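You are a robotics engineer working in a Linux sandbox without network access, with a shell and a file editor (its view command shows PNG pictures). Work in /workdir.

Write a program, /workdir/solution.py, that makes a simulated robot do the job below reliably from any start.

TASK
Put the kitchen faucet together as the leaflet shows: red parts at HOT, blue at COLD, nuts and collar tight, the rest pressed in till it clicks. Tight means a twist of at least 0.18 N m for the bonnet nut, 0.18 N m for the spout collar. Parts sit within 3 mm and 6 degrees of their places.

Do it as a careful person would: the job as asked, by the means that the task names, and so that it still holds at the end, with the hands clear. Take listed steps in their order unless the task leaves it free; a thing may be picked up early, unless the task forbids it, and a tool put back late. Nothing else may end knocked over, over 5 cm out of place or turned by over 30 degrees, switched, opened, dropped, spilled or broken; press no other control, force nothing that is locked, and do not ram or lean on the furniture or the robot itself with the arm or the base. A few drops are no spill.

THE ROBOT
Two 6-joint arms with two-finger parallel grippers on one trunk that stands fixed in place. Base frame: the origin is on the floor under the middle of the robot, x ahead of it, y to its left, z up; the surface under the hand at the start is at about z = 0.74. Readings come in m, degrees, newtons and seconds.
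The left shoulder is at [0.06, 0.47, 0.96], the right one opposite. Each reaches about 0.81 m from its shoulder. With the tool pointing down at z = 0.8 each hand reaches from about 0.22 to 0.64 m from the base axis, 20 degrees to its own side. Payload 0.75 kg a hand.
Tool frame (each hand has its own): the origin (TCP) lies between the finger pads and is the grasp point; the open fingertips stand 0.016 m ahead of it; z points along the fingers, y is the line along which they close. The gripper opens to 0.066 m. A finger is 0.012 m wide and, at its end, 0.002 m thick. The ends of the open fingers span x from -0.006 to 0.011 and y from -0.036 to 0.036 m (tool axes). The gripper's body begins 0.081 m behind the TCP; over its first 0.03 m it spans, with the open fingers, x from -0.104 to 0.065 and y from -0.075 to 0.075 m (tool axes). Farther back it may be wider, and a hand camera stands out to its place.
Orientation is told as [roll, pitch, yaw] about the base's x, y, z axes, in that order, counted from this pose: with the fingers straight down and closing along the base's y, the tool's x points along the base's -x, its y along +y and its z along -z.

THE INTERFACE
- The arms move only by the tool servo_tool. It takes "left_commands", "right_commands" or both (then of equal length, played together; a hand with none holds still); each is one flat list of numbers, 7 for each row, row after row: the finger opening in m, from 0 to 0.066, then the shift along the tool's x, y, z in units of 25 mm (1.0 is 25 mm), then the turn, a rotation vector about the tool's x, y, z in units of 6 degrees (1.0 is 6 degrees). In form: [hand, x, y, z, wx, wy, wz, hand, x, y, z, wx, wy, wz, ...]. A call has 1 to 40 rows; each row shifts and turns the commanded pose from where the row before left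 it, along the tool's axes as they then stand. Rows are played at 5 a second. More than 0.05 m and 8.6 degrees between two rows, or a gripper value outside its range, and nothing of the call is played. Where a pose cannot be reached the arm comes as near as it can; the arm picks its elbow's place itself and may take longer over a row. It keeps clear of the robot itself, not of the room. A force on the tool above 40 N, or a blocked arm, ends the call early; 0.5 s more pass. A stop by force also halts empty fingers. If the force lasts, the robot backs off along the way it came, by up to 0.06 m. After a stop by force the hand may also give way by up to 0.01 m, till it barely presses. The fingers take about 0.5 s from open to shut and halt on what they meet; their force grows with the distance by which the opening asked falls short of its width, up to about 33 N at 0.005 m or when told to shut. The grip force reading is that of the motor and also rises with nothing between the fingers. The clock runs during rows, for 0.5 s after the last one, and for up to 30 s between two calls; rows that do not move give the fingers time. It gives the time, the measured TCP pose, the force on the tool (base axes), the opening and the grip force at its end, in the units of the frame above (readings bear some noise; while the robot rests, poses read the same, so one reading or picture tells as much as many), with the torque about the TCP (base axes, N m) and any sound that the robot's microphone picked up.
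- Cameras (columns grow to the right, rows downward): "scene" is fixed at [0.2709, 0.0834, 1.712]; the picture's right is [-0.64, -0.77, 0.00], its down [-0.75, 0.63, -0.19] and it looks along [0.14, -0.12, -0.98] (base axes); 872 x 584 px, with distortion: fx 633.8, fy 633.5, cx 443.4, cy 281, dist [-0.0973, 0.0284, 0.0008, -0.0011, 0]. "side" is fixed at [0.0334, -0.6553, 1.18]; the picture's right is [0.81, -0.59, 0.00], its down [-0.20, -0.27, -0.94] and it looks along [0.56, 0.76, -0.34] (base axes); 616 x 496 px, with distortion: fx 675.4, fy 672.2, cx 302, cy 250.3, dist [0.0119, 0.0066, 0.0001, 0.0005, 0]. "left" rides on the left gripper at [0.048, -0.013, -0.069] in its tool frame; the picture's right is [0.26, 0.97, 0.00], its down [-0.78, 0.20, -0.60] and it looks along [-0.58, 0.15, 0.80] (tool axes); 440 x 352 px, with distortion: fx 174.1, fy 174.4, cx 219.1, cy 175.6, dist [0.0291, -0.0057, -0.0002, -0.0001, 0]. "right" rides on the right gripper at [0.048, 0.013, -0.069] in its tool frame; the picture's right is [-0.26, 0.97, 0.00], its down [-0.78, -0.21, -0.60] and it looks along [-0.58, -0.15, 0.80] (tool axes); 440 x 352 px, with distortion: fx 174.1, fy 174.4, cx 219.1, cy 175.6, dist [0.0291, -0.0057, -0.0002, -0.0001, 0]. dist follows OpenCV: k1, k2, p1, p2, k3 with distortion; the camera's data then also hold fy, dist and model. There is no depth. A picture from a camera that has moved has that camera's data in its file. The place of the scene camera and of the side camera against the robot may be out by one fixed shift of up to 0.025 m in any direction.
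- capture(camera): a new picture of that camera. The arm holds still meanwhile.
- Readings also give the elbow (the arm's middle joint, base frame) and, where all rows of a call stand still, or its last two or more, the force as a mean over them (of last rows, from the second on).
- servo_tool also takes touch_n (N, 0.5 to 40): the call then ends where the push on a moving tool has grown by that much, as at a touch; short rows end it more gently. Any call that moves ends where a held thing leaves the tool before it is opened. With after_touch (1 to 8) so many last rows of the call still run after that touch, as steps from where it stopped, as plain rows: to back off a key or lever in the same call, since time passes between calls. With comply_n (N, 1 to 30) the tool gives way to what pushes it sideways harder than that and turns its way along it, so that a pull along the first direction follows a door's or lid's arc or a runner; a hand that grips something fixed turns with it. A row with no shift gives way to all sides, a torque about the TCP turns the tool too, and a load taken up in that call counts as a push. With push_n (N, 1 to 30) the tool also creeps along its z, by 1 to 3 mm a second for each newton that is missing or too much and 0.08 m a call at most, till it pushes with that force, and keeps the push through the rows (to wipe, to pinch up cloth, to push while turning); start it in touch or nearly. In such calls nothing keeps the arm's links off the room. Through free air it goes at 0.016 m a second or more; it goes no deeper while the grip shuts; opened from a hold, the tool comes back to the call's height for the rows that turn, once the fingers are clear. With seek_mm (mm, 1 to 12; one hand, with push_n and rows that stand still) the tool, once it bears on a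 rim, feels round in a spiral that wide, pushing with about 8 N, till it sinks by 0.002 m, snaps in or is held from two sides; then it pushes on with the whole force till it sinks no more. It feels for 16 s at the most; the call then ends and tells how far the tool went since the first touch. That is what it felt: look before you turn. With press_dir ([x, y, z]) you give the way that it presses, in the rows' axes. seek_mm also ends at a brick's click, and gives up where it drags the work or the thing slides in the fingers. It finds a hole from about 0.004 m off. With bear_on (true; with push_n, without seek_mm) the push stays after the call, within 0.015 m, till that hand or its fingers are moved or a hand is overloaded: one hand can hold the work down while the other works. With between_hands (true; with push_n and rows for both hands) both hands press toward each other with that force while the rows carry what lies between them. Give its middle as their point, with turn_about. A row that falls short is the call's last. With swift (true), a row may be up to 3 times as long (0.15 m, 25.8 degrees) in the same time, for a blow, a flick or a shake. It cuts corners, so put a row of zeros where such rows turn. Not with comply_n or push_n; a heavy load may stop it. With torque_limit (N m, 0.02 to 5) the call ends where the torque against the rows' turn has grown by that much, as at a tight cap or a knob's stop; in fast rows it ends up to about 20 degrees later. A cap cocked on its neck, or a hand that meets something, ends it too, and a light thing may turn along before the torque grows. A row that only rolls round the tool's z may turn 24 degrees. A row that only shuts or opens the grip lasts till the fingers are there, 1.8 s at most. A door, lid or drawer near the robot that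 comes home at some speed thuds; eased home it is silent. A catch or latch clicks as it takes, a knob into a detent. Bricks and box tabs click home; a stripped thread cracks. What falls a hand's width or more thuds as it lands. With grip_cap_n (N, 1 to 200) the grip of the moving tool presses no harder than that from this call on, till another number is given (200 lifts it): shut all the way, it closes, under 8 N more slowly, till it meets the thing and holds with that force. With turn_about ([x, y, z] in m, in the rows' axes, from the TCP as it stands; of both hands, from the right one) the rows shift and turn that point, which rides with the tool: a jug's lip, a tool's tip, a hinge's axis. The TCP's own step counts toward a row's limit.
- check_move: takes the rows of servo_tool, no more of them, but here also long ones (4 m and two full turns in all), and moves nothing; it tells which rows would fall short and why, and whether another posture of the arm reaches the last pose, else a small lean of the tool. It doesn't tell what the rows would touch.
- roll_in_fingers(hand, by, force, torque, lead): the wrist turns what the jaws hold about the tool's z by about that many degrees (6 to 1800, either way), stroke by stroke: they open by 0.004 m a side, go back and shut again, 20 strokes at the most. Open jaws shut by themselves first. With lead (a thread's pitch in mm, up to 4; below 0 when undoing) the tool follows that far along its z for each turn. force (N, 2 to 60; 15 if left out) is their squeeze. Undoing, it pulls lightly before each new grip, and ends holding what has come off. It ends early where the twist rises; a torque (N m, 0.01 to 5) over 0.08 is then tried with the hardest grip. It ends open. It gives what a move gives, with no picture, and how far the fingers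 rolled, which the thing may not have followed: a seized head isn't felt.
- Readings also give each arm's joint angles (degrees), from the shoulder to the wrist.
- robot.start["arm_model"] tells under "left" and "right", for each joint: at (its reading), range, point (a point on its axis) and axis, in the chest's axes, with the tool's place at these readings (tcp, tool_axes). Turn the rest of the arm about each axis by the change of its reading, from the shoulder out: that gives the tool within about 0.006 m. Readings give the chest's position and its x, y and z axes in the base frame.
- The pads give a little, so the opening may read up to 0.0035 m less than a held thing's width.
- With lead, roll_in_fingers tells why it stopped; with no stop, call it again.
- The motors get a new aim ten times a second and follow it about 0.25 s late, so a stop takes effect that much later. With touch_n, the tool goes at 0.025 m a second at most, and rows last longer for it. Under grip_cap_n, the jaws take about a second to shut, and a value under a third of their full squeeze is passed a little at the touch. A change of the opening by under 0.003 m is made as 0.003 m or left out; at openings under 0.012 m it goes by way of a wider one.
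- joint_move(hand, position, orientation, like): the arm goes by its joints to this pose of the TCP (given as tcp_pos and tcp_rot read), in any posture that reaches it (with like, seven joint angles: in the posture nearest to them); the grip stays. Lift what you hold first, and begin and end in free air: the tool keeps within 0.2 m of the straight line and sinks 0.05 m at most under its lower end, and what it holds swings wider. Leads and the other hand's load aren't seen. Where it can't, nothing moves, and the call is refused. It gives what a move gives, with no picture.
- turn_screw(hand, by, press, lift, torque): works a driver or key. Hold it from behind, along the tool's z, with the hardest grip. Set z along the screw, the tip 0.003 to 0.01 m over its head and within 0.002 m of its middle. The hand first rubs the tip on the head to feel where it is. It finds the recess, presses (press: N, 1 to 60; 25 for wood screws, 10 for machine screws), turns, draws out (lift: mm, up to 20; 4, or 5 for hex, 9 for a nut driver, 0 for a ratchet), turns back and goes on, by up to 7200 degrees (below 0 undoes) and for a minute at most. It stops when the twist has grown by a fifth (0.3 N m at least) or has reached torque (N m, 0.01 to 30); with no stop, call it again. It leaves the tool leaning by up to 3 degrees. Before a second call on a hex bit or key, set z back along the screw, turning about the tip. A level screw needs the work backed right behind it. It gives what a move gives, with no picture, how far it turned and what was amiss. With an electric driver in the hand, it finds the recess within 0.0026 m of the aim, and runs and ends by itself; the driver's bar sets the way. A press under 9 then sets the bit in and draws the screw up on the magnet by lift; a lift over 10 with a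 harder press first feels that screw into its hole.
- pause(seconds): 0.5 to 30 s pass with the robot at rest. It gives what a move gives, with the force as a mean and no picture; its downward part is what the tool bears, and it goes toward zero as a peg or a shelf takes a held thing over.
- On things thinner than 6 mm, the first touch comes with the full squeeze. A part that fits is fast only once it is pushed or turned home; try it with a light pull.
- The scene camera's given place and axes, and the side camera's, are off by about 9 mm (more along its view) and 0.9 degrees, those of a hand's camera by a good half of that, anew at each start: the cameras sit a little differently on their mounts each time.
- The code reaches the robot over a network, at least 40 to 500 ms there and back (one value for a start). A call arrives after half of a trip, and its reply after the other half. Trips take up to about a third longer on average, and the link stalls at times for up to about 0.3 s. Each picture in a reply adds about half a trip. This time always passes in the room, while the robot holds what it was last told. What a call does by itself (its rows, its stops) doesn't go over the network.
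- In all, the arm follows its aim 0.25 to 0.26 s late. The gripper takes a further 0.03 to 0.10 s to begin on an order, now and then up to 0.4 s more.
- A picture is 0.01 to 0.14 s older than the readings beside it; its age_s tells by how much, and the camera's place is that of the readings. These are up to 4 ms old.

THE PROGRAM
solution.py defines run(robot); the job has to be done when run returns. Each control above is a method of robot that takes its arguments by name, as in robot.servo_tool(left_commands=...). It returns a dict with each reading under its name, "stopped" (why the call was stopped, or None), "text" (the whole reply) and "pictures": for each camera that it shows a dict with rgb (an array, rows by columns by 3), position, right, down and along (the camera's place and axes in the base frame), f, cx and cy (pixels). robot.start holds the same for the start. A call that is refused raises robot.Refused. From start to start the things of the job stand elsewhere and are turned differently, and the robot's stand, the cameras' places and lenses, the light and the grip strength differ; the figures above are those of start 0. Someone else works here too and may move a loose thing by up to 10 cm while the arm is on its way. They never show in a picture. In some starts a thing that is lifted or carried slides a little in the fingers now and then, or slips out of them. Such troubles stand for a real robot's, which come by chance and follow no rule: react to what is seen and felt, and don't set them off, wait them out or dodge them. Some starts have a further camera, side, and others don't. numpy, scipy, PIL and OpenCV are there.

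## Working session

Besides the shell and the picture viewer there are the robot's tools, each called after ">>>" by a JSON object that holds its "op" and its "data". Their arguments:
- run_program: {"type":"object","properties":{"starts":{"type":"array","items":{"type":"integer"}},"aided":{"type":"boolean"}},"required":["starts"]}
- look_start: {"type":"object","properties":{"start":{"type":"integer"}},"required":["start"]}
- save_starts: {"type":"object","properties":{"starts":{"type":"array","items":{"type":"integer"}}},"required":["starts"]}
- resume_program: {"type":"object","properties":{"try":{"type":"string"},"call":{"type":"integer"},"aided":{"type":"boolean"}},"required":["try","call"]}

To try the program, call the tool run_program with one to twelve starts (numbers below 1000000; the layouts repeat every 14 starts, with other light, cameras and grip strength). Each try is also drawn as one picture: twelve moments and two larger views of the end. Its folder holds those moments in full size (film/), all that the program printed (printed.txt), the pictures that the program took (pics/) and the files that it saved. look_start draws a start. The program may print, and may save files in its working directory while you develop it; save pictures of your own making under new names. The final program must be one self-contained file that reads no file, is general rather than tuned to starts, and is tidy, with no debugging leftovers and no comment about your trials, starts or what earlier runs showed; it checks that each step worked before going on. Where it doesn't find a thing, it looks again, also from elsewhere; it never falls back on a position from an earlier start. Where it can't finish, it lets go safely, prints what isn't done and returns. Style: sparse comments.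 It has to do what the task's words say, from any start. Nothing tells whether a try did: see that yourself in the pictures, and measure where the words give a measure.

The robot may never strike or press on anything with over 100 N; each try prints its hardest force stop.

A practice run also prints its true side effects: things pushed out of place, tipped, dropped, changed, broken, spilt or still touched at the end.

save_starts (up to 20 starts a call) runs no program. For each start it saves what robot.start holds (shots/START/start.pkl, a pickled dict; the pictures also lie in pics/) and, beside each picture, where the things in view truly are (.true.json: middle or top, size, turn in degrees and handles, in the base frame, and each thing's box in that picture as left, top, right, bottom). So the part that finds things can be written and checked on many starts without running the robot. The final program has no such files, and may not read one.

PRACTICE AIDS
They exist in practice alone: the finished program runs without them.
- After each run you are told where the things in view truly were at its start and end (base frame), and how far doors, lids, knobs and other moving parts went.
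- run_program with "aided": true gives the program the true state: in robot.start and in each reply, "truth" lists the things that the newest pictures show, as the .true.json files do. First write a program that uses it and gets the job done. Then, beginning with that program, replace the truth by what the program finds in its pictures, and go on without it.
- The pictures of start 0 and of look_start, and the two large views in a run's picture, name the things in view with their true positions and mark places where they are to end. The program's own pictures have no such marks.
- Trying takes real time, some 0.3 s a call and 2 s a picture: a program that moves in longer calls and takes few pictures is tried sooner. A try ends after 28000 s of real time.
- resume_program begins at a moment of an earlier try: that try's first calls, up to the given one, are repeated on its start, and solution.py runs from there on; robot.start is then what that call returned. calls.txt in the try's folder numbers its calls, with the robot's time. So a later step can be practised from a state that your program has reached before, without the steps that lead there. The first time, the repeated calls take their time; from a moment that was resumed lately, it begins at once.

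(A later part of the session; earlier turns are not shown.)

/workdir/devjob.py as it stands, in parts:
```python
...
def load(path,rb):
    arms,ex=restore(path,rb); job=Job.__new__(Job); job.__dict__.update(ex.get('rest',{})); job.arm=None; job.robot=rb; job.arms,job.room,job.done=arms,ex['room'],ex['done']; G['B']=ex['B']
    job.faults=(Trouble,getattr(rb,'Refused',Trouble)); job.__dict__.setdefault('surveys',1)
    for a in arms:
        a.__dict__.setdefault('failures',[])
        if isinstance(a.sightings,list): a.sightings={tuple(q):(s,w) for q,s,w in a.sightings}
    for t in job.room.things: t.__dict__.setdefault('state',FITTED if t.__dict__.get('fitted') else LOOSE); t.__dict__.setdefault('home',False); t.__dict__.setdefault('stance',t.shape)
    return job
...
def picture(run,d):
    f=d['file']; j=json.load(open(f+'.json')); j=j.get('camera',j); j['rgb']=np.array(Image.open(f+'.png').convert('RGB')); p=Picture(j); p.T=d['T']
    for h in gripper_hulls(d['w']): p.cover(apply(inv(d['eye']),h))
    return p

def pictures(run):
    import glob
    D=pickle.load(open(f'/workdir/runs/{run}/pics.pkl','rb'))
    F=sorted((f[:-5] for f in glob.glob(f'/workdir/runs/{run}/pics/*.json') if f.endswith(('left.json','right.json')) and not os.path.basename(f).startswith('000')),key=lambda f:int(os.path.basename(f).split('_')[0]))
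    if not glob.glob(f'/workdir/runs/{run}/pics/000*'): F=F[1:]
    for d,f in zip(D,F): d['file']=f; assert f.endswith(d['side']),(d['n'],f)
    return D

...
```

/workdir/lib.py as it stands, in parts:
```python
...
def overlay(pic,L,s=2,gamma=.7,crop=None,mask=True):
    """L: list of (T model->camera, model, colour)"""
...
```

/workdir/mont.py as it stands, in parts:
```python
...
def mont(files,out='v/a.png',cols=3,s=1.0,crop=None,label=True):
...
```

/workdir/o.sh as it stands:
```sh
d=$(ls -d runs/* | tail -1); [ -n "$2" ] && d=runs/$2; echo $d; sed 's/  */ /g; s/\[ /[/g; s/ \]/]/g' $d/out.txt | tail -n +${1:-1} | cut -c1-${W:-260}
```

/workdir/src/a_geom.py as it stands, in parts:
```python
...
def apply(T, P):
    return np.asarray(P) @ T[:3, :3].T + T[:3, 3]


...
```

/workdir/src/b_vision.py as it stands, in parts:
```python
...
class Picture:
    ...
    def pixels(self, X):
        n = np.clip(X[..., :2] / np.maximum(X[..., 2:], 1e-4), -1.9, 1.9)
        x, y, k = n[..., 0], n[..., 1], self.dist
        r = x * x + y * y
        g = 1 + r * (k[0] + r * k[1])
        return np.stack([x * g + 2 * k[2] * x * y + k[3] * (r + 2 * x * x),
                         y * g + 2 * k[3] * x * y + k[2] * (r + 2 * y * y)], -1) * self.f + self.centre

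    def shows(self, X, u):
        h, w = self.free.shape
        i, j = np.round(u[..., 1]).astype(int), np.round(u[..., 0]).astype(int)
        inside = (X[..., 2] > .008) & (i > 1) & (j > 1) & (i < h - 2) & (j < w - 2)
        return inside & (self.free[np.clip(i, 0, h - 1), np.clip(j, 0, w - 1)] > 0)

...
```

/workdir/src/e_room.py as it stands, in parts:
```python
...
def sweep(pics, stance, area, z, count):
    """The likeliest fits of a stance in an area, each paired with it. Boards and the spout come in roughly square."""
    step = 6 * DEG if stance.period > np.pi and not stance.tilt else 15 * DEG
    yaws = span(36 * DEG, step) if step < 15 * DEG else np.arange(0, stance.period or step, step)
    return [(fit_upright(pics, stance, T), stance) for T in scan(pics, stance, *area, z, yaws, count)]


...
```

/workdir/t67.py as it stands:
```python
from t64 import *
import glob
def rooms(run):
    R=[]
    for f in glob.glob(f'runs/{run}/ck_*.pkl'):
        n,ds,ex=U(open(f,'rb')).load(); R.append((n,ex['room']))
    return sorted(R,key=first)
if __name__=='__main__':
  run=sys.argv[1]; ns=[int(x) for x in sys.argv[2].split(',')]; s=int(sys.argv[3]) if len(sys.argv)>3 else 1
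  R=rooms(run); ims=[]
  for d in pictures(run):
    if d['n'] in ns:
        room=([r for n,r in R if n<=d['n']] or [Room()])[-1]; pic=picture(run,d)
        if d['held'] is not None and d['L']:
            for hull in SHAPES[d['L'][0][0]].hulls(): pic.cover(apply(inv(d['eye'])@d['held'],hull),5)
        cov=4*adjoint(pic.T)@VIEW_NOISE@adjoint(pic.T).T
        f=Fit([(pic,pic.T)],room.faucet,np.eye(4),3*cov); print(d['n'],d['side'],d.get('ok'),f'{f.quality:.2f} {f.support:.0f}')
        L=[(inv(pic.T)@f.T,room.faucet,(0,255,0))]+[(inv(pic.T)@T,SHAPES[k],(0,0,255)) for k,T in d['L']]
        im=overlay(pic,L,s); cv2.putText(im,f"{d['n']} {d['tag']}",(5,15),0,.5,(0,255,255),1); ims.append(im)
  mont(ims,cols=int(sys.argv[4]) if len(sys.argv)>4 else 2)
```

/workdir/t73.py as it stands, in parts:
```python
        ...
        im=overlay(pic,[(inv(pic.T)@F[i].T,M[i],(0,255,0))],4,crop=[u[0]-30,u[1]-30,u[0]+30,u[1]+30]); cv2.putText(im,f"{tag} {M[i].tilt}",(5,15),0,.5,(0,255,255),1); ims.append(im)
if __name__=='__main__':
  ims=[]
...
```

```bash
cd /workdir && W=230 sh o.sh 1 039_start83 | grep -v "way " | cut -d' ' -f1,3- | awk '$1>=835' | sed 's/alt \[[^]]*\] //' | grep -v FINAL | head -70
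```

```text
runs/039_start83
838 inspect reg[0.1 -0.1 0.0] q 0.80 s 18 d [0.1 -0.0 -0.3 -0.0 -0.1 -0.0] w 17.4 foot[-0.4 0.0 50.1] tilt[0.1 0.0] | true-est [0.9 -0.7 -0.1] yaw -15 tilt 0
839 push 0 l F[1.5 -2.1 2.6] Mz -0.08 w 17.4 foot[0.4 0.4 47.8] tilt[-0.2 0.2] 
840 push 4 l F[1.2 -1.6 4.4] Mz 0.05 w 17.4 foot[-1.3 1.0 43.6] tilt[0.1 -0.5] 
841 push 8 l F[8.4 -6.8 11.6] Mz 0.05 w 17.4 foot[-0.6 0.7 42.4] tilt[-0.0 -0.2] snap
842 push 0 l F[-8.8 4.9 1.0] Mz 0.12 w 17.4 foot[-0.8 0.6 42.5] tilt[0.2 -0.1] 
843 push 0 l F[-11.2 8.0 -0.8] Mz -0.07 w 17.4 foot[-0.8 0.7 42.5] tilt[0.2 -0.1] 
846 CHECK red button reg[-0.0 -0.1 -0.1] rise -0.4 q 0.69 yaw -15.2 | true-est [0.4 0.4 -0.3] yaw -15 tilt 0
846 STEP 10 blue button cpu 246
846 pick right blue button [-192.1 -37.4 740.1] az 60 lean 20 strain 0.3
849 TROUBLE blue button: the blue button isn't in its place
871 stock 10 pics: cartridge board [-87.0 278.4 740.0], spout board [8.8 -247.6 740.4], blue button [-174.9 56.1 739.9]
871 TRUTH red valve cartridge [0.4 102.0 838.0] t0, blue valve cartridge [0.7 -102.0 838.0] t0, spout bushing [0.6 -0.0 829.0] t0, bonnet nut [0.4 102.0 834.0] t0, bonnet nut [0.7 -102.0 834.0] t0, cross handle [0.4 102.0 86
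871 pick right blue button [-174.9 56.1 739.9] az 90 lean 20 strain 0.5
873 locate reg- q 0.59 s 23 d [-0.6 -3.6 0.0] | true-est [-0.0 4.3 0.2] yaw 209 tilt 180
877 TROUBLE blue button: the blue button isn't in its place
899 stock 10 pics: cartridge board [-86.9 278.6 740.0], spout board [8.3 -248.0 740.4], blue button [-173.5 62.2 742.2] TILT 41
899 TRUTH red valve cartridge [0.4 102.0 838.0] t0, blue valve cartridge [0.7 -102.0 838.0] t0, spout bushing [0.6 -0.0 829.0] t0, bonnet nut [0.4 102.0 834.0] t0, bonnet nut [0.7 -102.0 834.0] t0, cross handle [0.4 102.0 86
899 pick right blue button [-173.5 62.2 742.2] az 75 lean 20 strain 0.5
901 locate reg- q 0.49 s 26 d [-1.8 0.0 0.5] | true-est [-2.6 -7.7 -2.2] yaw 209 tilt 180
903 locate reg- q 0.43 s 23 d [-0.2 0.2 0.6] | true-est [-2.9 -7.9 -2.2] yaw 209 tilt 180
905 locate reg- q 0.39 s 21 d [-0.1 -0.0 1.1] | true-est [-2.9 -8.0 -2.2] yaw 209 tilt 180
909 grip r F[1.1 0.6 4.9] Mz 0.06 w 17.0 33.2 
912 inspect-SLID reg- q 0.72 s 21 d [4.2 0.1 4.1 -0.0 0.1 -0.0] w 17.0 foot[-174.5 -39.0 -58.0] tilt[-7.9 -36.8] | true-est [-1.0 -5.8 3.0] yaw 209 tilt 180
912 set_down [-166.7 -95.8 740.0] tilt 0
914 inspect reg- q 0.78 s 23 d [0.0 0.1 0.0 -0.0 -0.0 0.0] w 17.0 foot[-167.5 6.4 -64.6] tilt[0.0 -0.3] | true-est [0.1 1.0 -2.4] yaw 245 tilt 139
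924 set down
924 pick right blue button [-167.0 -95.9 740.0] az 60 lean 20 strain 0.3
926 locate reg[0.1 -0.0 -0.0] q 0.64 s 26 d [8.7 -3.8 75.1] | true-est [2.2 2.1 0.0] yaw 235 tilt 180
926 pick right blue button [-168.5 -105.3 740.0] az 60 lean 20 strain 0.3
928 locate reg[0.1 0.3 0.6] q 0.79 s 31 d [-0.2 0.0 0.0] | true-est [2.4 2.1 0.1] yaw 235 tilt 180
930 TROUBLE blue button: the blue button isn't in its place
956 stock 12 pics: cartridge board [-87.0 278.5 740.1], spout board [8.1 -247.8 740.6], blue button [-164.8 -109.0 742.2] TILT 41
956 TRUTH red valve cartridge [0.4 102.0 838.0] t0, blue valve cartridge [0.7 -102.0 838.0] t0, spout bushing [0.6 -0.0 829.0] t0, bonnet nut [0.4 102.0 834.0] t0, bonnet nut [0.7 -102.0 834.0] t0, cross handle [0.4 102.0 86
956 pick left blue button [-164.8 -109.0 742.2] az -75 lean 30 strain 1.0
959 locate reg- q 0.62 s 33 d [3.9 0.0 0.5] | true-est [-0.1 0.9 -2.1] yaw 235 tilt 180
962 locate reg- q 0.58 s 32 d [-0.2 0.6 2.7] | true-est [0.3 1.4 -2.1] yaw 235 tilt 180
967 locate reg- q 0.38 s 21 d [-0.6 -0.5 2.3] | true-est [-0.4 1.9 -2.1] yaw 235 tilt 180
971 grip l F[-5.8 9.2 3.0] Mz 0.05 w 0.0 16.1 
973 TROUBLE blue button: the blue button isn't in its place
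990 stock 8 pics: cartridge board [-86.8 278.5 740.2], spout board [8.4 -247.7 740.2], blue button [-163.2 -115.2 742.2] TILT 41
990 TRUTH red valve cartridge [0.4 102.0 838.0] t0, blue valve cartridge [0.7 -102.0 838.0] t0, spout bushing [0.6 -0.0 829.0] t0, bonnet nut [0.4 102.0 834.0] t0, bonnet nut [0.7 -102.0 834.0] t0, cross handle [0.4 102.0 86
990 pick right blue button [-163.2 -115.2 742.2] az 82 lean 10 strain 0.7
992 locate reg[0.0 0.3 -0.3] q 0.54 s 29 d [8.7 0.1 131.0] | true-est [-0.6 -5.5 -2.2] yaw 234 tilt 180
992 pick right blue button [-161.7 -103.7 742.2] az 76 lean 20 strain 0.8
994 locate reg[0.2 -0.2 0.4] q 0.72 s 24 d [2.0 -0.3 -0.4] | true-est [0.4 -3.0 -2.2] yaw 234 tilt 180
996 locate reg[0.0 -0.2 -0.1] q 0.52 s 25 d [0.7 -0.1 -1.7] | true-est [0.7 -2.1 -2.2] yaw 234 tilt 180
999 locate reg[-0.1 0.3 -0.2] q 0.44 s 24 d [0.5 -0.2 0.6] | true-est [1.1 -1.5 -2.2] yaw 234 tilt 180
1001 grip r F[-2.4 -4.3 4.0] Mz 0.05 w 7.1 10.8 
1003 TROUBLE blue button: the blue button isn't in its place
1025 stock 10 pics: cartridge board [-86.8 278.5 739.9], spout board [7.9 -248.2 740.5], blue button [-162.5 -106.9 739.8]
1025 TRUTH red valve cartridge [0.4 102.0 838.0] t0, blue valve cartridge [0.7 -102.0 838.0] t0, spout bushing [0.6 -0.0 829.0] t0, bonnet nut [0.4 102.0 834.0] t0, bonnet nut [0.7 -102.0 834.0] t0, cross handle [0.4 102.0 8
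1025 GAVE UP dev: enough surveys
1029 END done 10 cpu 554
```

```bash
cd /workdir && W=330 sh o.sh 1 039_start93 | grep -v "way " | cut -d' ' -f1,3- | awk '$1>=690 && $1<=745 || $1>=885' | sed 's/alt \[[^]]*\] //' | grep -v FINAL | head -70
```

```text
runs/039_start93
690 CHECK bonnet nut reg[0.4 -0.1 -0.5] rise -0.3 q 0.73 yaw 0.0 | true-est [0.6 -0.3 0.0] yaw 246 tilt 0
690 STEP 6 spout cpu 125
690 pick left cross handle [-167.6 -71.5 740.0] az -72 lean 20 strain 0.3
693 locate reg- q 0.61 s 83 d [0.3 0.1 -0.2] | true-est [0.1 0.1 0.0] yaw -28 tilt 0
695 locate reg- q 0.50 s 65 d [-0.0 -0.3 -0.6] | true-est [-0.1 0.2 0.0] yaw -28 tilt 0
701 locate reg- q 0.53 s 69 d [0.2 0.3 -0.6] | true-est [0.1 -0.1 0.1] yaw -28 tilt 0
703 grip l F[4.0 -6.4 0.1] Mz -0.08 w 26.2 30.5 
704 STOP stopped in row 5 (left hand): the held thing left the tool; the commanded pose is now the measured one 
705 TROUBLE spout: stopped in row 5 (left hand): the held thing left the tool; the commanded pose is now the measured one
740 stock 16 pics: cartridge board [-24.4 254.2 740.6], spout board [-35.3 -213.5 740.0], spout [37.3 -188.7 742.1], cross handle [-208.8 -218.7 739.9], red button [7.5 253.1 753.0], blue button [53.8 251.0 753.1]
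740 TRUTH red valve cartridge [0.3 102.1 838.0] t0, blue valve cartridge [0.6 -101.9 838.0] t0, spout bushing [0.5 0.1 829.0] t0, bonnet nut [0.6 -101.9 834.0] t0, bonnet nut [0.3 101.1 834.0] t0, cross handle [-132.4 -83.1 760.0] t56, cross handle [-209.2 -219.2 756.0] t0, red index button [8.1 253.1 760.0] t0, blue index
740 pick right cross handle [-208.8 -218.7 739.9] az 65 lean 10 strain 0.2
742 locate reg[-0.0 0.3 0.3] q 0.52 s 70 d [-0.6 -0.0 -2.0] | true-est [0.1 -0.3 0.1] yaw 21 tilt 0
745 locate reg[0.1 0.1 0.1] q 0.59 s 78 d [-0.2 0.0 -0.3] | true-est [0.3 -0.3 0.1] yaw 21 tilt 0
885 push 0 r F[4.4 1.2 0.2] Mz 0.10 w 17.3 foot[-0.4 0.2 13.3] tilt[0.2 -0.0] yaw -0.0 
886 push 3 r F[-0.5 0.0 0.8] Mz 0.01 w 17.3 foot[-1.2 -1.1 7.9] tilt[0.1 0.6] yaw 0.2 
887 push 0 r F[-0.5 -1.1 1.4] Mz 0.07 w 17.3 foot[-0.7 -0.4 -22.7] tilt[-0.0 0.4] yaw -0.0 
890 inspect reg[-0.0 -0.0 -0.0] q 0.47 s 216 d [0.6 0.3 0.8 0.2 0.3 -0.4] w 17.3 foot[-0.3 -0.6 -23.7] tilt[-0.5 0.7] yaw 0.2 | true-est [1.2 1.7 -0.3] yaw 1 tilt 1
896 inspect-SLID reg[0.0 -0.0 -0.0] q 0.49 s 220 d [1.2 -0.1 2.3 -0.5 0.1 -0.1] w 17.3 foot[-0.4 0.4 -26.3] tilt[0.0 0.4] yaw 0.5 | true-est [2.4 -0.3 2.3] yaw 0 tilt 0
903 inspect reg[0.0 -0.0 0.0] q 0.55 s 251 d [-0.1 -0.1 -0.6 0.4 0.1 -0.1] w 17.3 foot[0.3 -0.1 -22.3] tilt[-0.5 0.4] yaw 0.3 | true-est [1.7 0.2 1.3] yaw 0 tilt 0
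904 push 4 r F[-4.0 -1.9 1.9] Mz 0.03 w 17.3 foot[-0.7 -1.2 -26.2] tilt[0.2 0.4] yaw 0.3 
905 push 8 r F[-4.7 -2.5 6.9] Mz -0.11 w 17.3 foot[-0.4 -1.2 -27.0] tilt[0.2 0.3] yaw 0.1 
906 push 12 r F[0.6 0.5 12.1] Mz -0.13 w 17.3 foot[-0.1 -0.5 -27.1] tilt[0.4 0.0] yaw -0.1 
907 push 16 r F[-2.0 0.1 14.3] Mz -0.18 w 17.3 foot[-0.4 -0.7 -27.2] tilt[0.4 0.0] yaw 0.1 
908 push 20 r F[9.7 6.4 20.4] Mz -0.03 w 17.3 foot[-0.3 -0.8 -27.4] tilt[0.3 0.0] yaw 0.2 
909 push 24 r F[-3.1 -0.7 20.0] Mz -0.02 w 17.3 foot[-0.3 -0.2 -28.4] tilt[0.3 0.0] yaw 0.2 snap
910 push 0 r F[9.6 4.4 4.4] Mz 0.30 w 17.3 foot[-0.3 0.3 -28.3] tilt[0.3 -0.1] yaw -0.0 
913 CHECK spout reg[0.0 -0.2 -0.2] rise -0.5 q 0.71 yaw -0.5 | true-est [2.0 0.1 0.0] yaw 0 tilt 0
913 STEP 7 cross handle cpu 204
913 pick left cross handle [-161.1 -90.8 740.0] az -45 lean 28 strain 0.7
916 TROUBLE cross handle: the cross handle isn't in its place
937 stock 10 pics: cartridge board [-24.1 254.3 740.1], spout board [-38.3 -216.0 740.3], cross handle [-78.4 -63.5 740.0], red button [7.8 252.6 752.9], blue button [-193.4 -8.2 740.0]
937 TRUTH red valve cartridge [0.3 102.1 838.0] t0, blue valve cartridge [0.6 -101.9 838.0] t0, spout bushing [0.5 0.1 829.0] t0, bonnet nut [0.6 -101.9 834.0] t0, bonnet nut [0.3 101.1 834.0] t0, cross handle [-80.4 -59.0 760.0] t56, cross handle [-162.4 -84.1 760.0] t56, red index button [9.1 253.1 760.0] t0, blue index 
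937 pick right cross handle [-78.4 -63.5 740.0] az 18 lean 28 strain 10.5
939 locate reg[0.2 -0.0 -0.2] q 0.38 s 51 d [-0.4 1.8 0.7] | true-est [-0.2 4.0 -23.0] yaw -64 tilt 56
941 locate reg[-0.2 -0.2 0.3] q 0.34 s 44 d [-0.8 0.9 -1.1] | true-est [1.0 4.3 -23.0] yaw -64 tilt 56
947 TROUBLE cross handle: the cross handle isn't in its place
971 stock 10 pics: cartridge board [-23.9 254.4 740.3], spout board [-38.1 -216.2 740.1], cross handle [-75.5 -63.4 740.0], red button [7.5 252.8 753.0], blue button [-193.2 -7.7 739.9]
971 TRUTH red valve cartridge [0.3 102.1 838.0] t0, blue valve cartridge [0.6 -101.9 838.0] t0, spout bushing [0.5 0.1 829.0] t0, bonnet nut [0.6 -101.9 834.0] t0, bonnet nut [0.3 101.1 834.0] t0, cross handle [-80.4 -59.0 760.0] t56, cross handle [-162.4 -84.1 760.0] t56, red index button [9.1 253.1 760.0] t0, blue index 
971 TROUBLE cross handle: the cross handle is out of reach
997 stock 12 pics: cartridge board [-23.7 254.3 740.0], spout board [-38.3 -215.9 740.3], cross handle [-32.8 -112.7 739.9], red button [8.0 252.5 752.9], blue button [-193.3 -8.0 740.0]
997 TRUTH red valve cartridge [0.3 102.1 838.0] t0, blue valve cartridge [0.6 -101.9 838.0] t0, spout bushing [0.5 0.1 829.0] t0, bonnet nut [0.6 -101.9 834.0] t0, bonnet nut [0.3 101.1 834.0] t0, cross handle [-80.4 -60.0 760.0] t56, cross handle [-162.4 -84.1 760.0] t56, red index button [9.1 253.1 760.0] t0, blue index 
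997 TROUBLE cross handle: the cross handle is out of reach
1015 stock 8 pics: cartridge board [-24.0 254.3 740.2], spout board [-38.2 -215.9 740.1], red button [7.5 252.8 752.9], blue button [-193.4 -7.9 739.9]
1015 TRUTH red valve cartridge [0.3 102.1 838.0] t0, blue valve cartridge [0.6 -101.9 838.0] t0, spout bushing [0.5 0.1 829.0] t0, bonnet nut [0.6 -101.9 834.0] t0, bonnet nut [0.3 101.1 834.0] t0, cross handle [-80.4 -60.0 760.0] t56, cross handle [-162.4 -84.1 760.0] t56, red index button [9.1 253.1 760.0] t0, blue index
1015 TROUBLE cross handle: no cross handle in sight
1037 stock 10 pics: cartridge board [-24.0 254.5 740.2], spout board [-38.3 -216.1 740.0], red button [7.6 252.6 753.0], blue button [-193.5 -7.5 739.8]
1037 TRUTH red valve cartridge [0.3 102.1 838.0] t0, blue valve cartridge [0.6 -101.9 838.0] t0, spout bushing [0.5 0.1 829.0] t0, bonnet nut [0.6 -101.9 834.0] t0, bonnet nut [0.3 101.1 834.0] t0, cross handle [-80.4 -60.0 760.0] t56, cross handle [-162.4 -84.1 760.0] t56, red index button [9.1 253.1 760.0] t0, blue index
1037 GAVE UP dev: enough surveys
1041 END done 7 cpu 557
```

```bash
cd /workdir && cat t54.py; grep -l "held thing left" runs/*/out.txt | while read f; do grep -B3 "STOP.*held thing left" $f | cut -c1-170 | sed "s|^|$(echo $f | cut -d/ -f2) |" | grep -E "grip|STOP|pick"; done; python - <<'E'
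import pickle
L=pickle.load(open('runs/039_start93/log.pkl','rb'))
last={}
for n,name,k,r in L:
    if n>=700 and n<=940:
        H=sorted((tuple(t['centre']),t['tilt'],t['yaw']) for t in r.get('truth') or [] if t['name']=='cross handle')
        new=[h for h in H if h not in last]
        if new: print(n,name,new,r.get('heard') or '')
        for h in H: last[h]=1
E
```

```text
import pickle,sys,numpy as np
run=sys.argv[1]; a0,a1=int(sys.argv[2]),int(sys.argv[3]); keys=sys.argv[4].split(',')
for n,name,k,r in pickle.load(open(f'runs/{run}/log.pkl','rb')):
    if a0<=n<=a1: print(n,name[:5],r.get('time'),r.get('heard') or '',[(t['name'],t['centre'],t['yaw'],t['tilt']) for t in r.get('truth') or [] if any(x in t['name'] for x in keys)])
035_start78 126 t239    STOP stopped in row 3 (left hand): the held thing left the tool; the commanded pose is now the measured one 
035_start78 841 t1378   grip r F[-2.9 -3.9 3.2] Mz 0.00 w 27.5 32.0 
035_start78 842 t1380    STOP stopped in row 5 (right hand): the held thing left the tool; the commanded pose is now the measured one 
035_start80 853 t1478   grip r F[2.6 3.2 -0.0] Mz 0.03 w 25.6 31.6 
035_start80 854 t1480    STOP stopped in row 5 (right hand): the held thing left the tool; the commanded pose is now the measured one 
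035_start83 111 t228    STOP stopped in row 3 (left hand): the held thing left the tool; the commanded pose is now the measured one 
035_start83 788 t1372    STOP stopped in row 3 (right hand): the held thing left the tool; the commanded pose is now the measured one snap
039_start90 473 t868   grip r F[3.0 8.3 -0.1] Mz 0.08 w 37.2 31.7 
039_start90 474 t871    STOP stopped in row 5 (right hand): the held thing left the tool; the commanded pose is now the measured one 
039_start93 703 t1218   grip l F[4.0 -6.4 0.1] Mz -0.08 w 26.2 30.5 
039_start93 704 t1221    STOP stopped in row 5 (left hand): the held thing left the tool; the commanded pose is now the measured one 
700 servo_tool [((0.3, -0.219, 0.756), 0, -69.0), ((0.342, -0.071, 0.756), 0, -118.0)] 
702 servo_tool [((0.342, -0.07, 0.756), 0, -118.0)] 
703 servo_tool [((0.343, -0.071, 0.757), 3, -118.0)] 
704 servo_tool [((0.377, -0.083, 0.76), 56, -108.0)] 
748 servo_tool [((0.3, -0.216, 0.756), 0, -71.0)] 
750 servo_tool [((0.3, -0.216, 0.774), 2, -71.0)] 
751 servo_tool [((0.301, -0.216, 0.794), 2, -71.0)] 
753 servo_tool [((0.345, 0.054, 0.782), 2, -73.0), ((0.377, -0.078, 0.76), 56, -126.0)] 
755 servo_tool [((0.345, 0.054, 0.765), 3, -73.0)] 
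756 servo_tool [((0.345, 0.054, 0.764), 3, -73.0)] 
757 servo_tool [((0.345, 0.053, 0.763), 3, -73.0)] 
758 servo_tool [((0.345, 0.053, 0.764), 3, -73.0)] 
760 servo_tool [((0.344, 0.054, 0.757), 3, -73.0)] 
762 servo_tool [((0.344, 0.055, 0.756), 0, -73.0)] 
773 servo_tool [((0.345, 0.054, 0.756), 1, -76.0)] 
774 servo_tool [((0.346, 0.055, 0.757), 4, -76.0)] 
775 servo_tool [((0.346, 0.055, 0.774), 3, -75.0)] 
776 servo_tool [((0.346, 0.055, 0.792), 3, -76.0)] 
777 capture [((0.346, 0.055, 0.792), 4, -76.0)] 
778 servo_tool [((0.346, -0.092, 0.785), 6, -89.0)] 
780 servo_tool [((0.353, -0.086, 0.775), 26, -91.0), ((0.381, -0.073, 0.76), 56, -125.0)] 
781 servo_tool [((0.348, -0.09, 0.759), 21, -93.0), ((0.429, -0.059, 0.76), 56, -154.0)] 
783 servo_tool [((0.348, -0.092, 0.759), 21, -93.0)] 
784 servo_tool [((0.349, -0.091, 0.759), 16, -94.0)] 
786 servo_tool [((0.349, -0.091, 0.759), 15, -94.0)] 
788 servo_tool [((0.349, -0.09, 0.759), 15, -94.0)] 
789 servo_tool [((0.352, -0.088, 0.758), 8, -94.0)] 
790 servo_tool [((0.347, -0.092, 0.76), 45, -108.0)] 
791 servo_tool [((0.347, -0.084, 0.76), 56, -112.0)] 
```

```bash
cd /workdir && cat t73.py; cat > t79.py <<'E'
from t67 import *
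def world(run):
    log=pickle.load(open(f'runs/{run}/log.pkl','rb')); tr={n:r.get('truth') for n,name,k,r in log}
    B=U(open(sorted(glob.glob(f'runs/{run}/ck_*.pkl'))[0],'rb')).load()[2]['B']
    return tr,B
if __name__=='__main__':
    run=sys.argv[1]; n0,n1=int(sys.argv[2]),int(sys.argv[3]); key=sys.argv[4]; h=int(sys.argv[5]) if len(sys.argv)>5 else 30
    tr,B=world(run); ims=[]
    for d in pictures(run):
        if n0<=d['n']<=n1:
            pic=picture(run,d)
            for t in tr[d['n']] or []:
                if key in t['name'] and t['tilt']>20:
                    X=apply(inv(pic.T)@B,[t['centre']]); u=pic.pixels(X)
                    if pic.shows(X,u)[0]:
                        u=u[0].astype(int); c=[int(np.clip(u[0]-h,0,440-2*h)),int(np.clip(u[1]-h,0,352-2*h))]; c+=[c[0]+2*h,c[1]+2*h]
                        im=overlay(pic,[],120//h,crop=c,mask=False); cv2.putText(im,f"{d['n']} {norm(X)*1000:.0f}",(5,15),0,.5,(0,255,255),1); ims.append(im)
    mont(ims[:24],cols=6)
E
rm -f v/*.png; python t79.py 039_start83 850 970 'blue index'
```

```text
from t67 import *
class Toppled:
    def __init__(self, shape, tilt, kinds):
        R = expm([0, tilt * DEG, 0]); self.tilt=tilt
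        P = shape.points @ R.T
        self.shape, self.kinds, self.period = shape, kinds, 2 * np.pi * (tilt % 180 > 0)
        self.rest = pose([-(P[:, 0].min() + P[:, 0].max()) / 2, 0, -P[:, 2].min()], R)
    def __call__(self, eye):
        eye, pieces = apply(inv(self.rest), eye), []
        for (r, z0, z1), kind in zip(np.array([(3.4,0,5),(9.05,5,13.8)])*MM, self.kinds):
            pieces += flanks(np.zeros(3), r, z0, z1, eye, kind)
            for z, end in ((z0, -UP), (z1, UP)):
                P, tangent, out, _ = ring(z * UP, r, kind, 16 + 2 * int(r / MM))
                wall, face = out @ eye > r, (eye - z * UP) @ end > 0
                pieces.append([e[(wall | face) if INNER else wall!=face] for e in (P, tangent, out + end, np.where(wall & face, ANY, kind))])
        edges = joined(pieces)
        seen = ~np.any([behind_cylinder(edges[0], eye, np.zeros(3), r - .5 * MM, z0 + .3 * MM, z1 - 1.5 * MM) for r, z0, z1 in self.shape.solids], 0)
        return placed(self.rest, [e[seen] for e in edges])
INNER=int(os.environ.get('INNER',1))
def best(pics,m,p):
    V=[(pic,pic.T) for pic in pics]
    fits=[]
    for a in (np.arange(12)*30*DEG if m.period else [0]):
        fits.append(search(V,m,upright(p,a),spread([2,2,.3],[.3,.3,12 if m.period else .01]),lattice(span(.006,.002),span(.006,.002),[0],[0]),1))
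    fits.sort(key=lambda f:-f.score)
    return fits[0]
def show(pics,sh,p,tag,ims):
    k=RED if sh is RED_BUTTON else BLUE
    M=[sh]+[Toppled(sh,t,[k,k]) for t in(0,40,90,180)]; t0=time.process_time(); F=[best(pics,m,p) for m in M]
    i=int(np.argmax([f.quality for f in F[1:]]))+1
    print(tag,len(pics),' '.join(f'{f.quality:.2f}/{f.support:.0f}' for f in F),f'best {M[i].tilt} yaw {yawof(F[i].T):.0f}',f'{time.process_time()-t0:.1f}s')
    for pic in sorted(pics,key=lambda q:norm(q.T[:3,3]-p))[:3 if len(pics)>1 else 1]:
        u=pic.pixels(apply(inv(pic.T),p+.008*UP)).astype(int)
        if u.min()<30 or u[0]>410 or u[1]>320: continue
        im=overlay(pic,[(inv(pic.T)@F[i].T,M[i],(0,255,0))],4,crop=[u[0]-30,u[1]-30,u[0]+30,u[1]+30]); cv2.putText(im,f"{tag} {M[i].tilt}",(5,15),0,.5,(0,255,255),1); ims.append(im)
if __name__=='__main__':
  ims=[]
  run='035_start83'; D=pictures(run)
  for a,b,p in((912,933,(-138.8,.6)),(980,1001,(-167.2,-92.7)),(1028,1049,(-164.4,-92.1))):
    p=np.r_[np.array(p)*MM,TABLE]; pics=[picture(run,d) for d in D if a<=d['n']<=b]; pics=[q for q in pics if norm(q.T[:3,3]-p)<.45]
    show(pics,BLUE_BUTTON,p,f'survey{b}',ims)
  for a in sys.argv[1:]:
    run,ns=a.split(':'); D=pictures(run)
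    for d in D:
        if d['tag']=='locate' and d['L'][0][0].endswith('BUTTON') and d['L'][0][1][2,3]<.745 and d['n']>=int(ns):
            show([picture(run,d)],SHAPES[d['L'][0][0]],d['L'][0][1][:3,3],f"{run[-2:]} {d['n']}",ims)
  mont(ims,cols=8)
```

View /workdir/v/a.png

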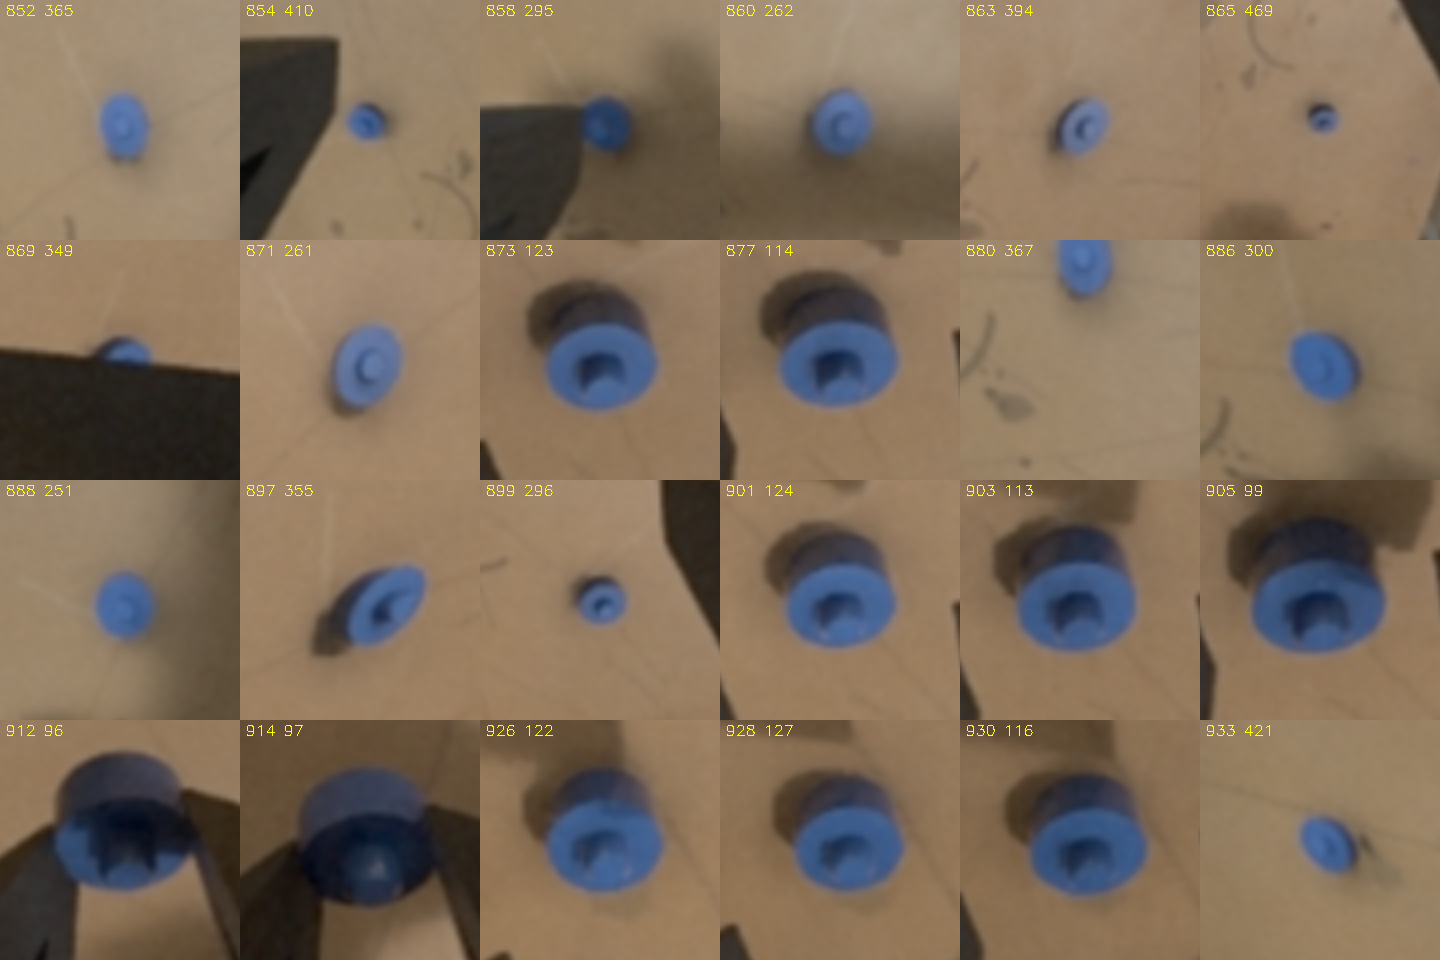

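```bash
cd /workdir && cat > t80.py <<'E'
from t79 import *
def table(pics,sh,p,tag):
    area=p[:2]+np.array([[-.03],[.03]]); o=[]; t0=time.process_time()
    for st in [sh]+STANCES[sh]:
        f=max((f for f,_ in sweep(pics,st,area,TABLE,3)),key=lambda f:f.score); o.append(f"{st.tilt/DEG:.0f}: {f.quality:.2f}/{f.support:.0f}={f.score:.0f} ({norm((f.T[:3,3]-p)[:2])*1000:.0f})")
    print(tag,len(pics),'  '.join(o),f'{time.process_time()-t0:.1f}s')
if __name__=='__main__':
  sh=NAMES[sys.argv[1]]
  for a in sys.argv[2:]:
    run,n0=a.split(':'); tr,B=world(run); D=[d for d in pictures(run) if d['n']>=int(n0)]; grp=[]
    for i,d in enumerate(D):
        t=[t for t in tr[d['n']] or [] if NAMES.get(t['name']) is sh]
        if t: t=max(t,key=lambda t:t['tilt']); last=t
        if d['tag']=='locate' and SHAPES[d['L'][0][0]] is sh and t and t['foot_top_z'][0]<.742:
            table([picture(run,d)],sh,apply(B,t['centre']),f"{run} {d['n']} t{t['tilt']}")
        if d['tag']=='' and d['held'] is None: grp.append(d)
        if (d['tag'] or i==len(D)-1):
            if len(grp)>5: table([picture(run,g) for g in grp],sh,apply(B,last['centre']),f"{run} survey {grp[-1]['n']} t{last['tilt']}")
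            grp=[]
E
python t80.py 'blue index button' 039_start83:850 035_start83:908 039_start87:800 039_start88:850 039_start91:780
```

```text
039_start83 873 t180 1 0: 0.57/23=13 (4)  0: 0.69/40=27 (4)  41: 0.55/31=17 (4)  90: 0.48/29=14 (2)  180: 0.46/44=20 (1) 0.3s
039_start83 survey 871 t180 10 0: 0.82/199=164 (1)  0: 0.75/261=196 (1)  41: 0.70/272=189 (1)  90: 0.52/261=135 (2)  180: 0.51/296=150 (1) 2.0s
039_start83 901 t180 1 0: 0.52/21=11 (4)  0: 0.66/38=25 (5)  41: 0.74/25=19 (5)  90: 0.47/32=15 (4)  180: 0.57/54=31 (1) 0.3s
039_start83 survey 899 t180 11 0: 0.57/127=72 (1)  0: 0.51/166=85 (1)  41: 0.56/191=108 (1)  90: 0.42/186=79 (2)  180: 0.52/281=146 (1) 1.9s
039_start83 903 t180 1 0: 0.46/19=9 (4)  0: 0.46/27=12 (5)  41: 0.71/24=17 (5)  90: 0.48/33=16 (4)  180: 0.55/52=29 (1) 0.3s
039_start83 905 t180 1 0: 0.40/16=6 (5)  0: 0.34/20=7 (4)  41: 0.50/24=12 (5)  90: 0.35/24=8 (3)  180: 0.52/50=26 (1) 0.3s
039_start83 926 t180 1 0: 0.39/16=6 (3)  0: 0.61/35=21 (4)  41: 0.38/22=8 (2)  90: 0.51/32=16 (1)  180: 0.47/45=21 (1) 0.2s
039_start83 928 t180 1 0: 0.48/19=9 (3)  0: 0.32/18=6 (2)  41: 0.42/23=10 (3)  90: 0.47/32=15 (2)  180: 0.50/48=24 (1) 0.3s
039_start83 959 t180 1 0: 0.52/21=11 (4)  0: 0.55/34=19 (5)  41: 0.63/33=21 (6)  90: 0.47/32=15 (4)  180: 0.67/61=41 (1) 0.3s
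039_start83 survey 956 t180 13 0: 0.65/256=167 (0)  0: 0.57/324=184 (0)  41: 0.60/350=210 (0)  90: 0.43/348=149 (2)  180: 0.50/463=232 (0) 2.7s
039_start83 962 t180 1 0: 0.49/19=9 (5)  0: 0.45/28=13 (5)  41: 0.46/26=12 (6)  90: 0.47/32=15 (3)  180: 0.66/60=40 (2) 0.2s
039_start83 967 t180 1 0: 0.39/16=6 (6)  0: 0.35/22=8 (7)  41: 0.33/23=8 (4)  90: 0.36/25=9 (7)  180: 0.52/47=25 (1) 0.2s
039_start83 992 t180 1 0: 0.38/15=6 (1)  0: 0.34/20=7 (1)  41: 0.56/30=17 (1)  90: 0.43/30=13 (1)  180: 0.42/40=17 (0) 0.2s
039_start83 survey 990 t180 8 0: 0.64/138=88 (0)  0: 0.58/174=100 (0)  41: 0.56/200=112 (0)  90: 0.42/189=80 (2)  180: 0.49/243=119 (0) 1.5s
039_start83 994 t180 1 0: 0.37/15=5 (3)  0: 0.25/15=4 (2)  41: 0.46/26=12 (2)  90: 0.56/35=20 (1)  180: 0.53/50=26 (1) 0.2s
039_start83 996 t180 1 0: 0.53/21=11 (5)  0: 0.62/36=22 (5)  41: 0.47/25=12 (3)  90: 0.48/28=13 (1)  180: 0.54/51=27 (1) 0.3s
039_start83 999 t180 1 0: 0.47/19=9 (6)  0: 0.56/32=18 (5)  41: 0.40/22=9 (6)  90: 0.50/34=17 (4)  180: 0.46/43=20 (1) 0.3s
039_start83 survey 1025 t180 10 0: 0.75/180=136 (1)  0: 0.68/238=163 (1)  41: 0.65/239=154 (1)  90: 0.46/215=98 (2)  180: 0.53/298=156 (1) 2.0s
035_start83 935 t39 1 0: 0.20/8=2 (1)  0: 0.73/38=28 (2)  41: 0.65/37=24 (1)  90: 0.32/23=7 (3)  180: 0.45/40=18 (2) 0.3s
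035_start83 survey 933 t39 11 0: 0.76/249=188 (1)  0: 0.60/291=173 (1)  41: 0.82/423=347 (1)  90: 0.52/337=175 (2)  180: 0.34/268=90 (1) 2.2s
035_start83 937 t39 1 0: 0.30/12=4 (1)  0: 0.62/32=20 (2)  41: 0.62/36=23 (1)  90: 0.35/25=9 (3)  180: 0.43/37=16 (2) 0.3s
035_start83 943 t39 1 0: 0.37/15=5 (1)  0: 0.50/26=13 (1)  41: 0.65/37=24 (1)  90: 0.27/20=5 (4)  180: 0.33/29=10 (1) 0.3s
035_start83 950 t40 1 0: 0.26/10=3 (0)  0: 0.67/35=23 (2)  41: 0.64/37=24 (1)  90: 0.28/20=6 (5)  180: 0.14/12=2 (1) 0.3s
035_start83 954 t40 1 0: 0.33/13=4 (0)  0: 0.68/35=23 (2)  41: 0.65/38=25 (1)  90: 0.33/24=8 (3)  180: 0.25/22=6 (0) 0.3s
035_start83 957 t40 1 0: 0.35/14=5 (1)  0: 0.45/23=10 (2)  41: 0.49/28=14 (1)  90: 0.30/22=7 (3)  180: 0.31/26=8 (1) 0.2s
035_start83 977 t40 1 0: 0.45/18=8 (2)  0: 0.21/12=3 (1)  41: 0.78/54=42 (1)  90: 0.55/38=21 (3)  180: 0.28/27=8 (5) 0.3s
035_start83 1003 t40 1 0: 0.43/17=7 (2)  0: 0.28/16=4 (2)  41: 0.79/55=44 (1)  90: 0.56/37=20 (3)  180: 0.30/28=8 (5) 0.2s
035_start83 survey 1001 t40 11 0: 0.75/230=172 (2)  0: 0.59/263=155 (2)  41: 0.83/393=325 (1)  90: 0.46/297=138 (4)  180: 0.42/311=131 (1) 2.0s
035_start83 1005 t40 1 0: 0.43/17=7 (2)  0: 0.24/14=3 (2)  41: 0.78/54=42 (1)  90: 0.57/40=23 (3)  180: 0.29/28=8 (6) 0.2s
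035_start83 1008 t40 1 0: 0.28/11=3 (1)  0: 0.22/13=3 (1)  41: 0.48/24=12 (2)  90: 0.44/26=11 (4)  180: 0.27/25=7 (5) 0.2s
035_start83 1014 t40 1 0: 0.35/14=5 (0)  0: 0.28/16=5 (2)  41: 0.83/58=48 (2)  90: 0.53/35=19 (4)  180: 0.29/27=8 (5) 0.2s
035_start83 1016 t40 1 0: 0.31/12=4 (2)  0: 0.29/17=5 (1)  41: 0.80/55=44 (2)  90: 0.57/39=22 (3)  180: 0.25/24=6 (5) 0.2s
035_start83 1021 t40 1 0: 0.24/9=2 (1)  0: 0.21/12=3 (1)  41: 0.67/47=31 (2)  90: 0.42/26=11 (4)  180: 0.29/27=8 (5) 0.2s
035_start83 survey 1049 t90 11 0: 0.41/114=46 (0)  0: 0.40/161=64 (1)  41: 0.49/215=106 (2)  90: 0.65/359=233 (1)  180: 0.29/190=54 (2) 2.0s
039_start87 854 t0 1 0: 0.90/36=32 (1)  0: 0.86/50=43 (1)  41: 0.60/20=12 (1)  90: 0.49/33=16 (4)  180: 0.33/31=10 (4) 0.2s
039_start87 856 t0 1 0: 0.90/36=32 (1)  0: 0.76/44=34 (1)  41: 0.60/20=12 (1)  90: 0.47/31=14 (4)  180: 0.30/29=9 (5) 0.2s
039_start87 862 t0 1 0: 0.86/34=30 (0)  0: 0.74/43=32 (0)  41: 0.41/22=9 (1)  90: 0.50/28=14 (2)  180: 0.31/30=9 (6) 0.3s
039_start88 902 t0 1 0: 0.78/31=24 (2)  0: 0.78/44=35 (2)  41: 0.52/27=14 (3)  90: 0.44/31=13 (5)  180: 0.42/40=17 (7) 0.3s
039_start88 904 t0 1 0: 0.62/25=16 (3)  0: 0.75/44=33 (3)  41: 0.43/24=10 (4)  90: 0.44/25=11 (5)  180: 0.35/33=11 (8) 0.2s
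039_start88 906 t0 1 0: 0.65/26=17 (3)  0: 0.66/38=25 (3)  41: 0.40/19=7 (1)  90: 0.46/27=12 (5)  180: 0.37/35=13 (9) 0.2s
039_start91 820 t0 1 0: 0.83/33=27 (1)  0: 0.80/46=37 (1)  41: 0.38/21=8 (2)  90: 0.54/31=17 (3)  180: 0.37/35=13 (6) 0.2s
039_start91 822 t0 1 0: 0.89/36=32 (1)  0: 0.74/43=32 (2)  41: 0.44/25=11 (1)  90: 0.57/33=19 (3)  180: 0.30/29=9 (7) 0.2s
039_start91 824 t0 1 0: 0.87/35=31 (1)  0: 0.81/48=39 (1)  41: 0.42/22=9 (1)  90: 0.50/29=14 (3)  180: 0.26/24=6 (7) 0.2s
```

```bash
cd /workdir && rm -f v/*.png; python t79.py 039_start93 914 975 'cross handle' 60; python - <<'E'
import pickle
L=pickle.load(open('runs/039_start93/log.pkl','rb'))
for n,name,k,r in L:
    if n in(700,939): print([t for t in r.get('truth') or [] if t['name']=='cross handle'])
E
```

```text
[{'name': 'cross handle', 'centre': [0.342, -0.071, 0.756], 'size': [0.058, 0.058, 0.032], 'yaw': -118.0, 'tilt': 0, 'foot_top_z': [0.74, 0.772]}, {'name': 'cross handle', 'centre': [0.3, -0.219, 0.756], 'size': [0.058, 0.058, 0.032], 'yaw': -69.0, 'tilt': 0, 'foot_top_z': [0.74, 0.772]}]
[{'name': 'cross handle', 'centre': [0.429, -0.059, 0.76], 'size': [0.058, 0.058, 0.032], 'yaw': -154.0, 'tilt': 56, 'foot_top_z': [0.717, 0.803]}, {'name': 'cross handle', 'centre': [0.347, -0.084, 0.76], 'size': [0.058, 0.058, 0.032], 'yaw': -112.0, 'tilt': 56, 'foot_top_z': [0.717, 0.803]}]
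```

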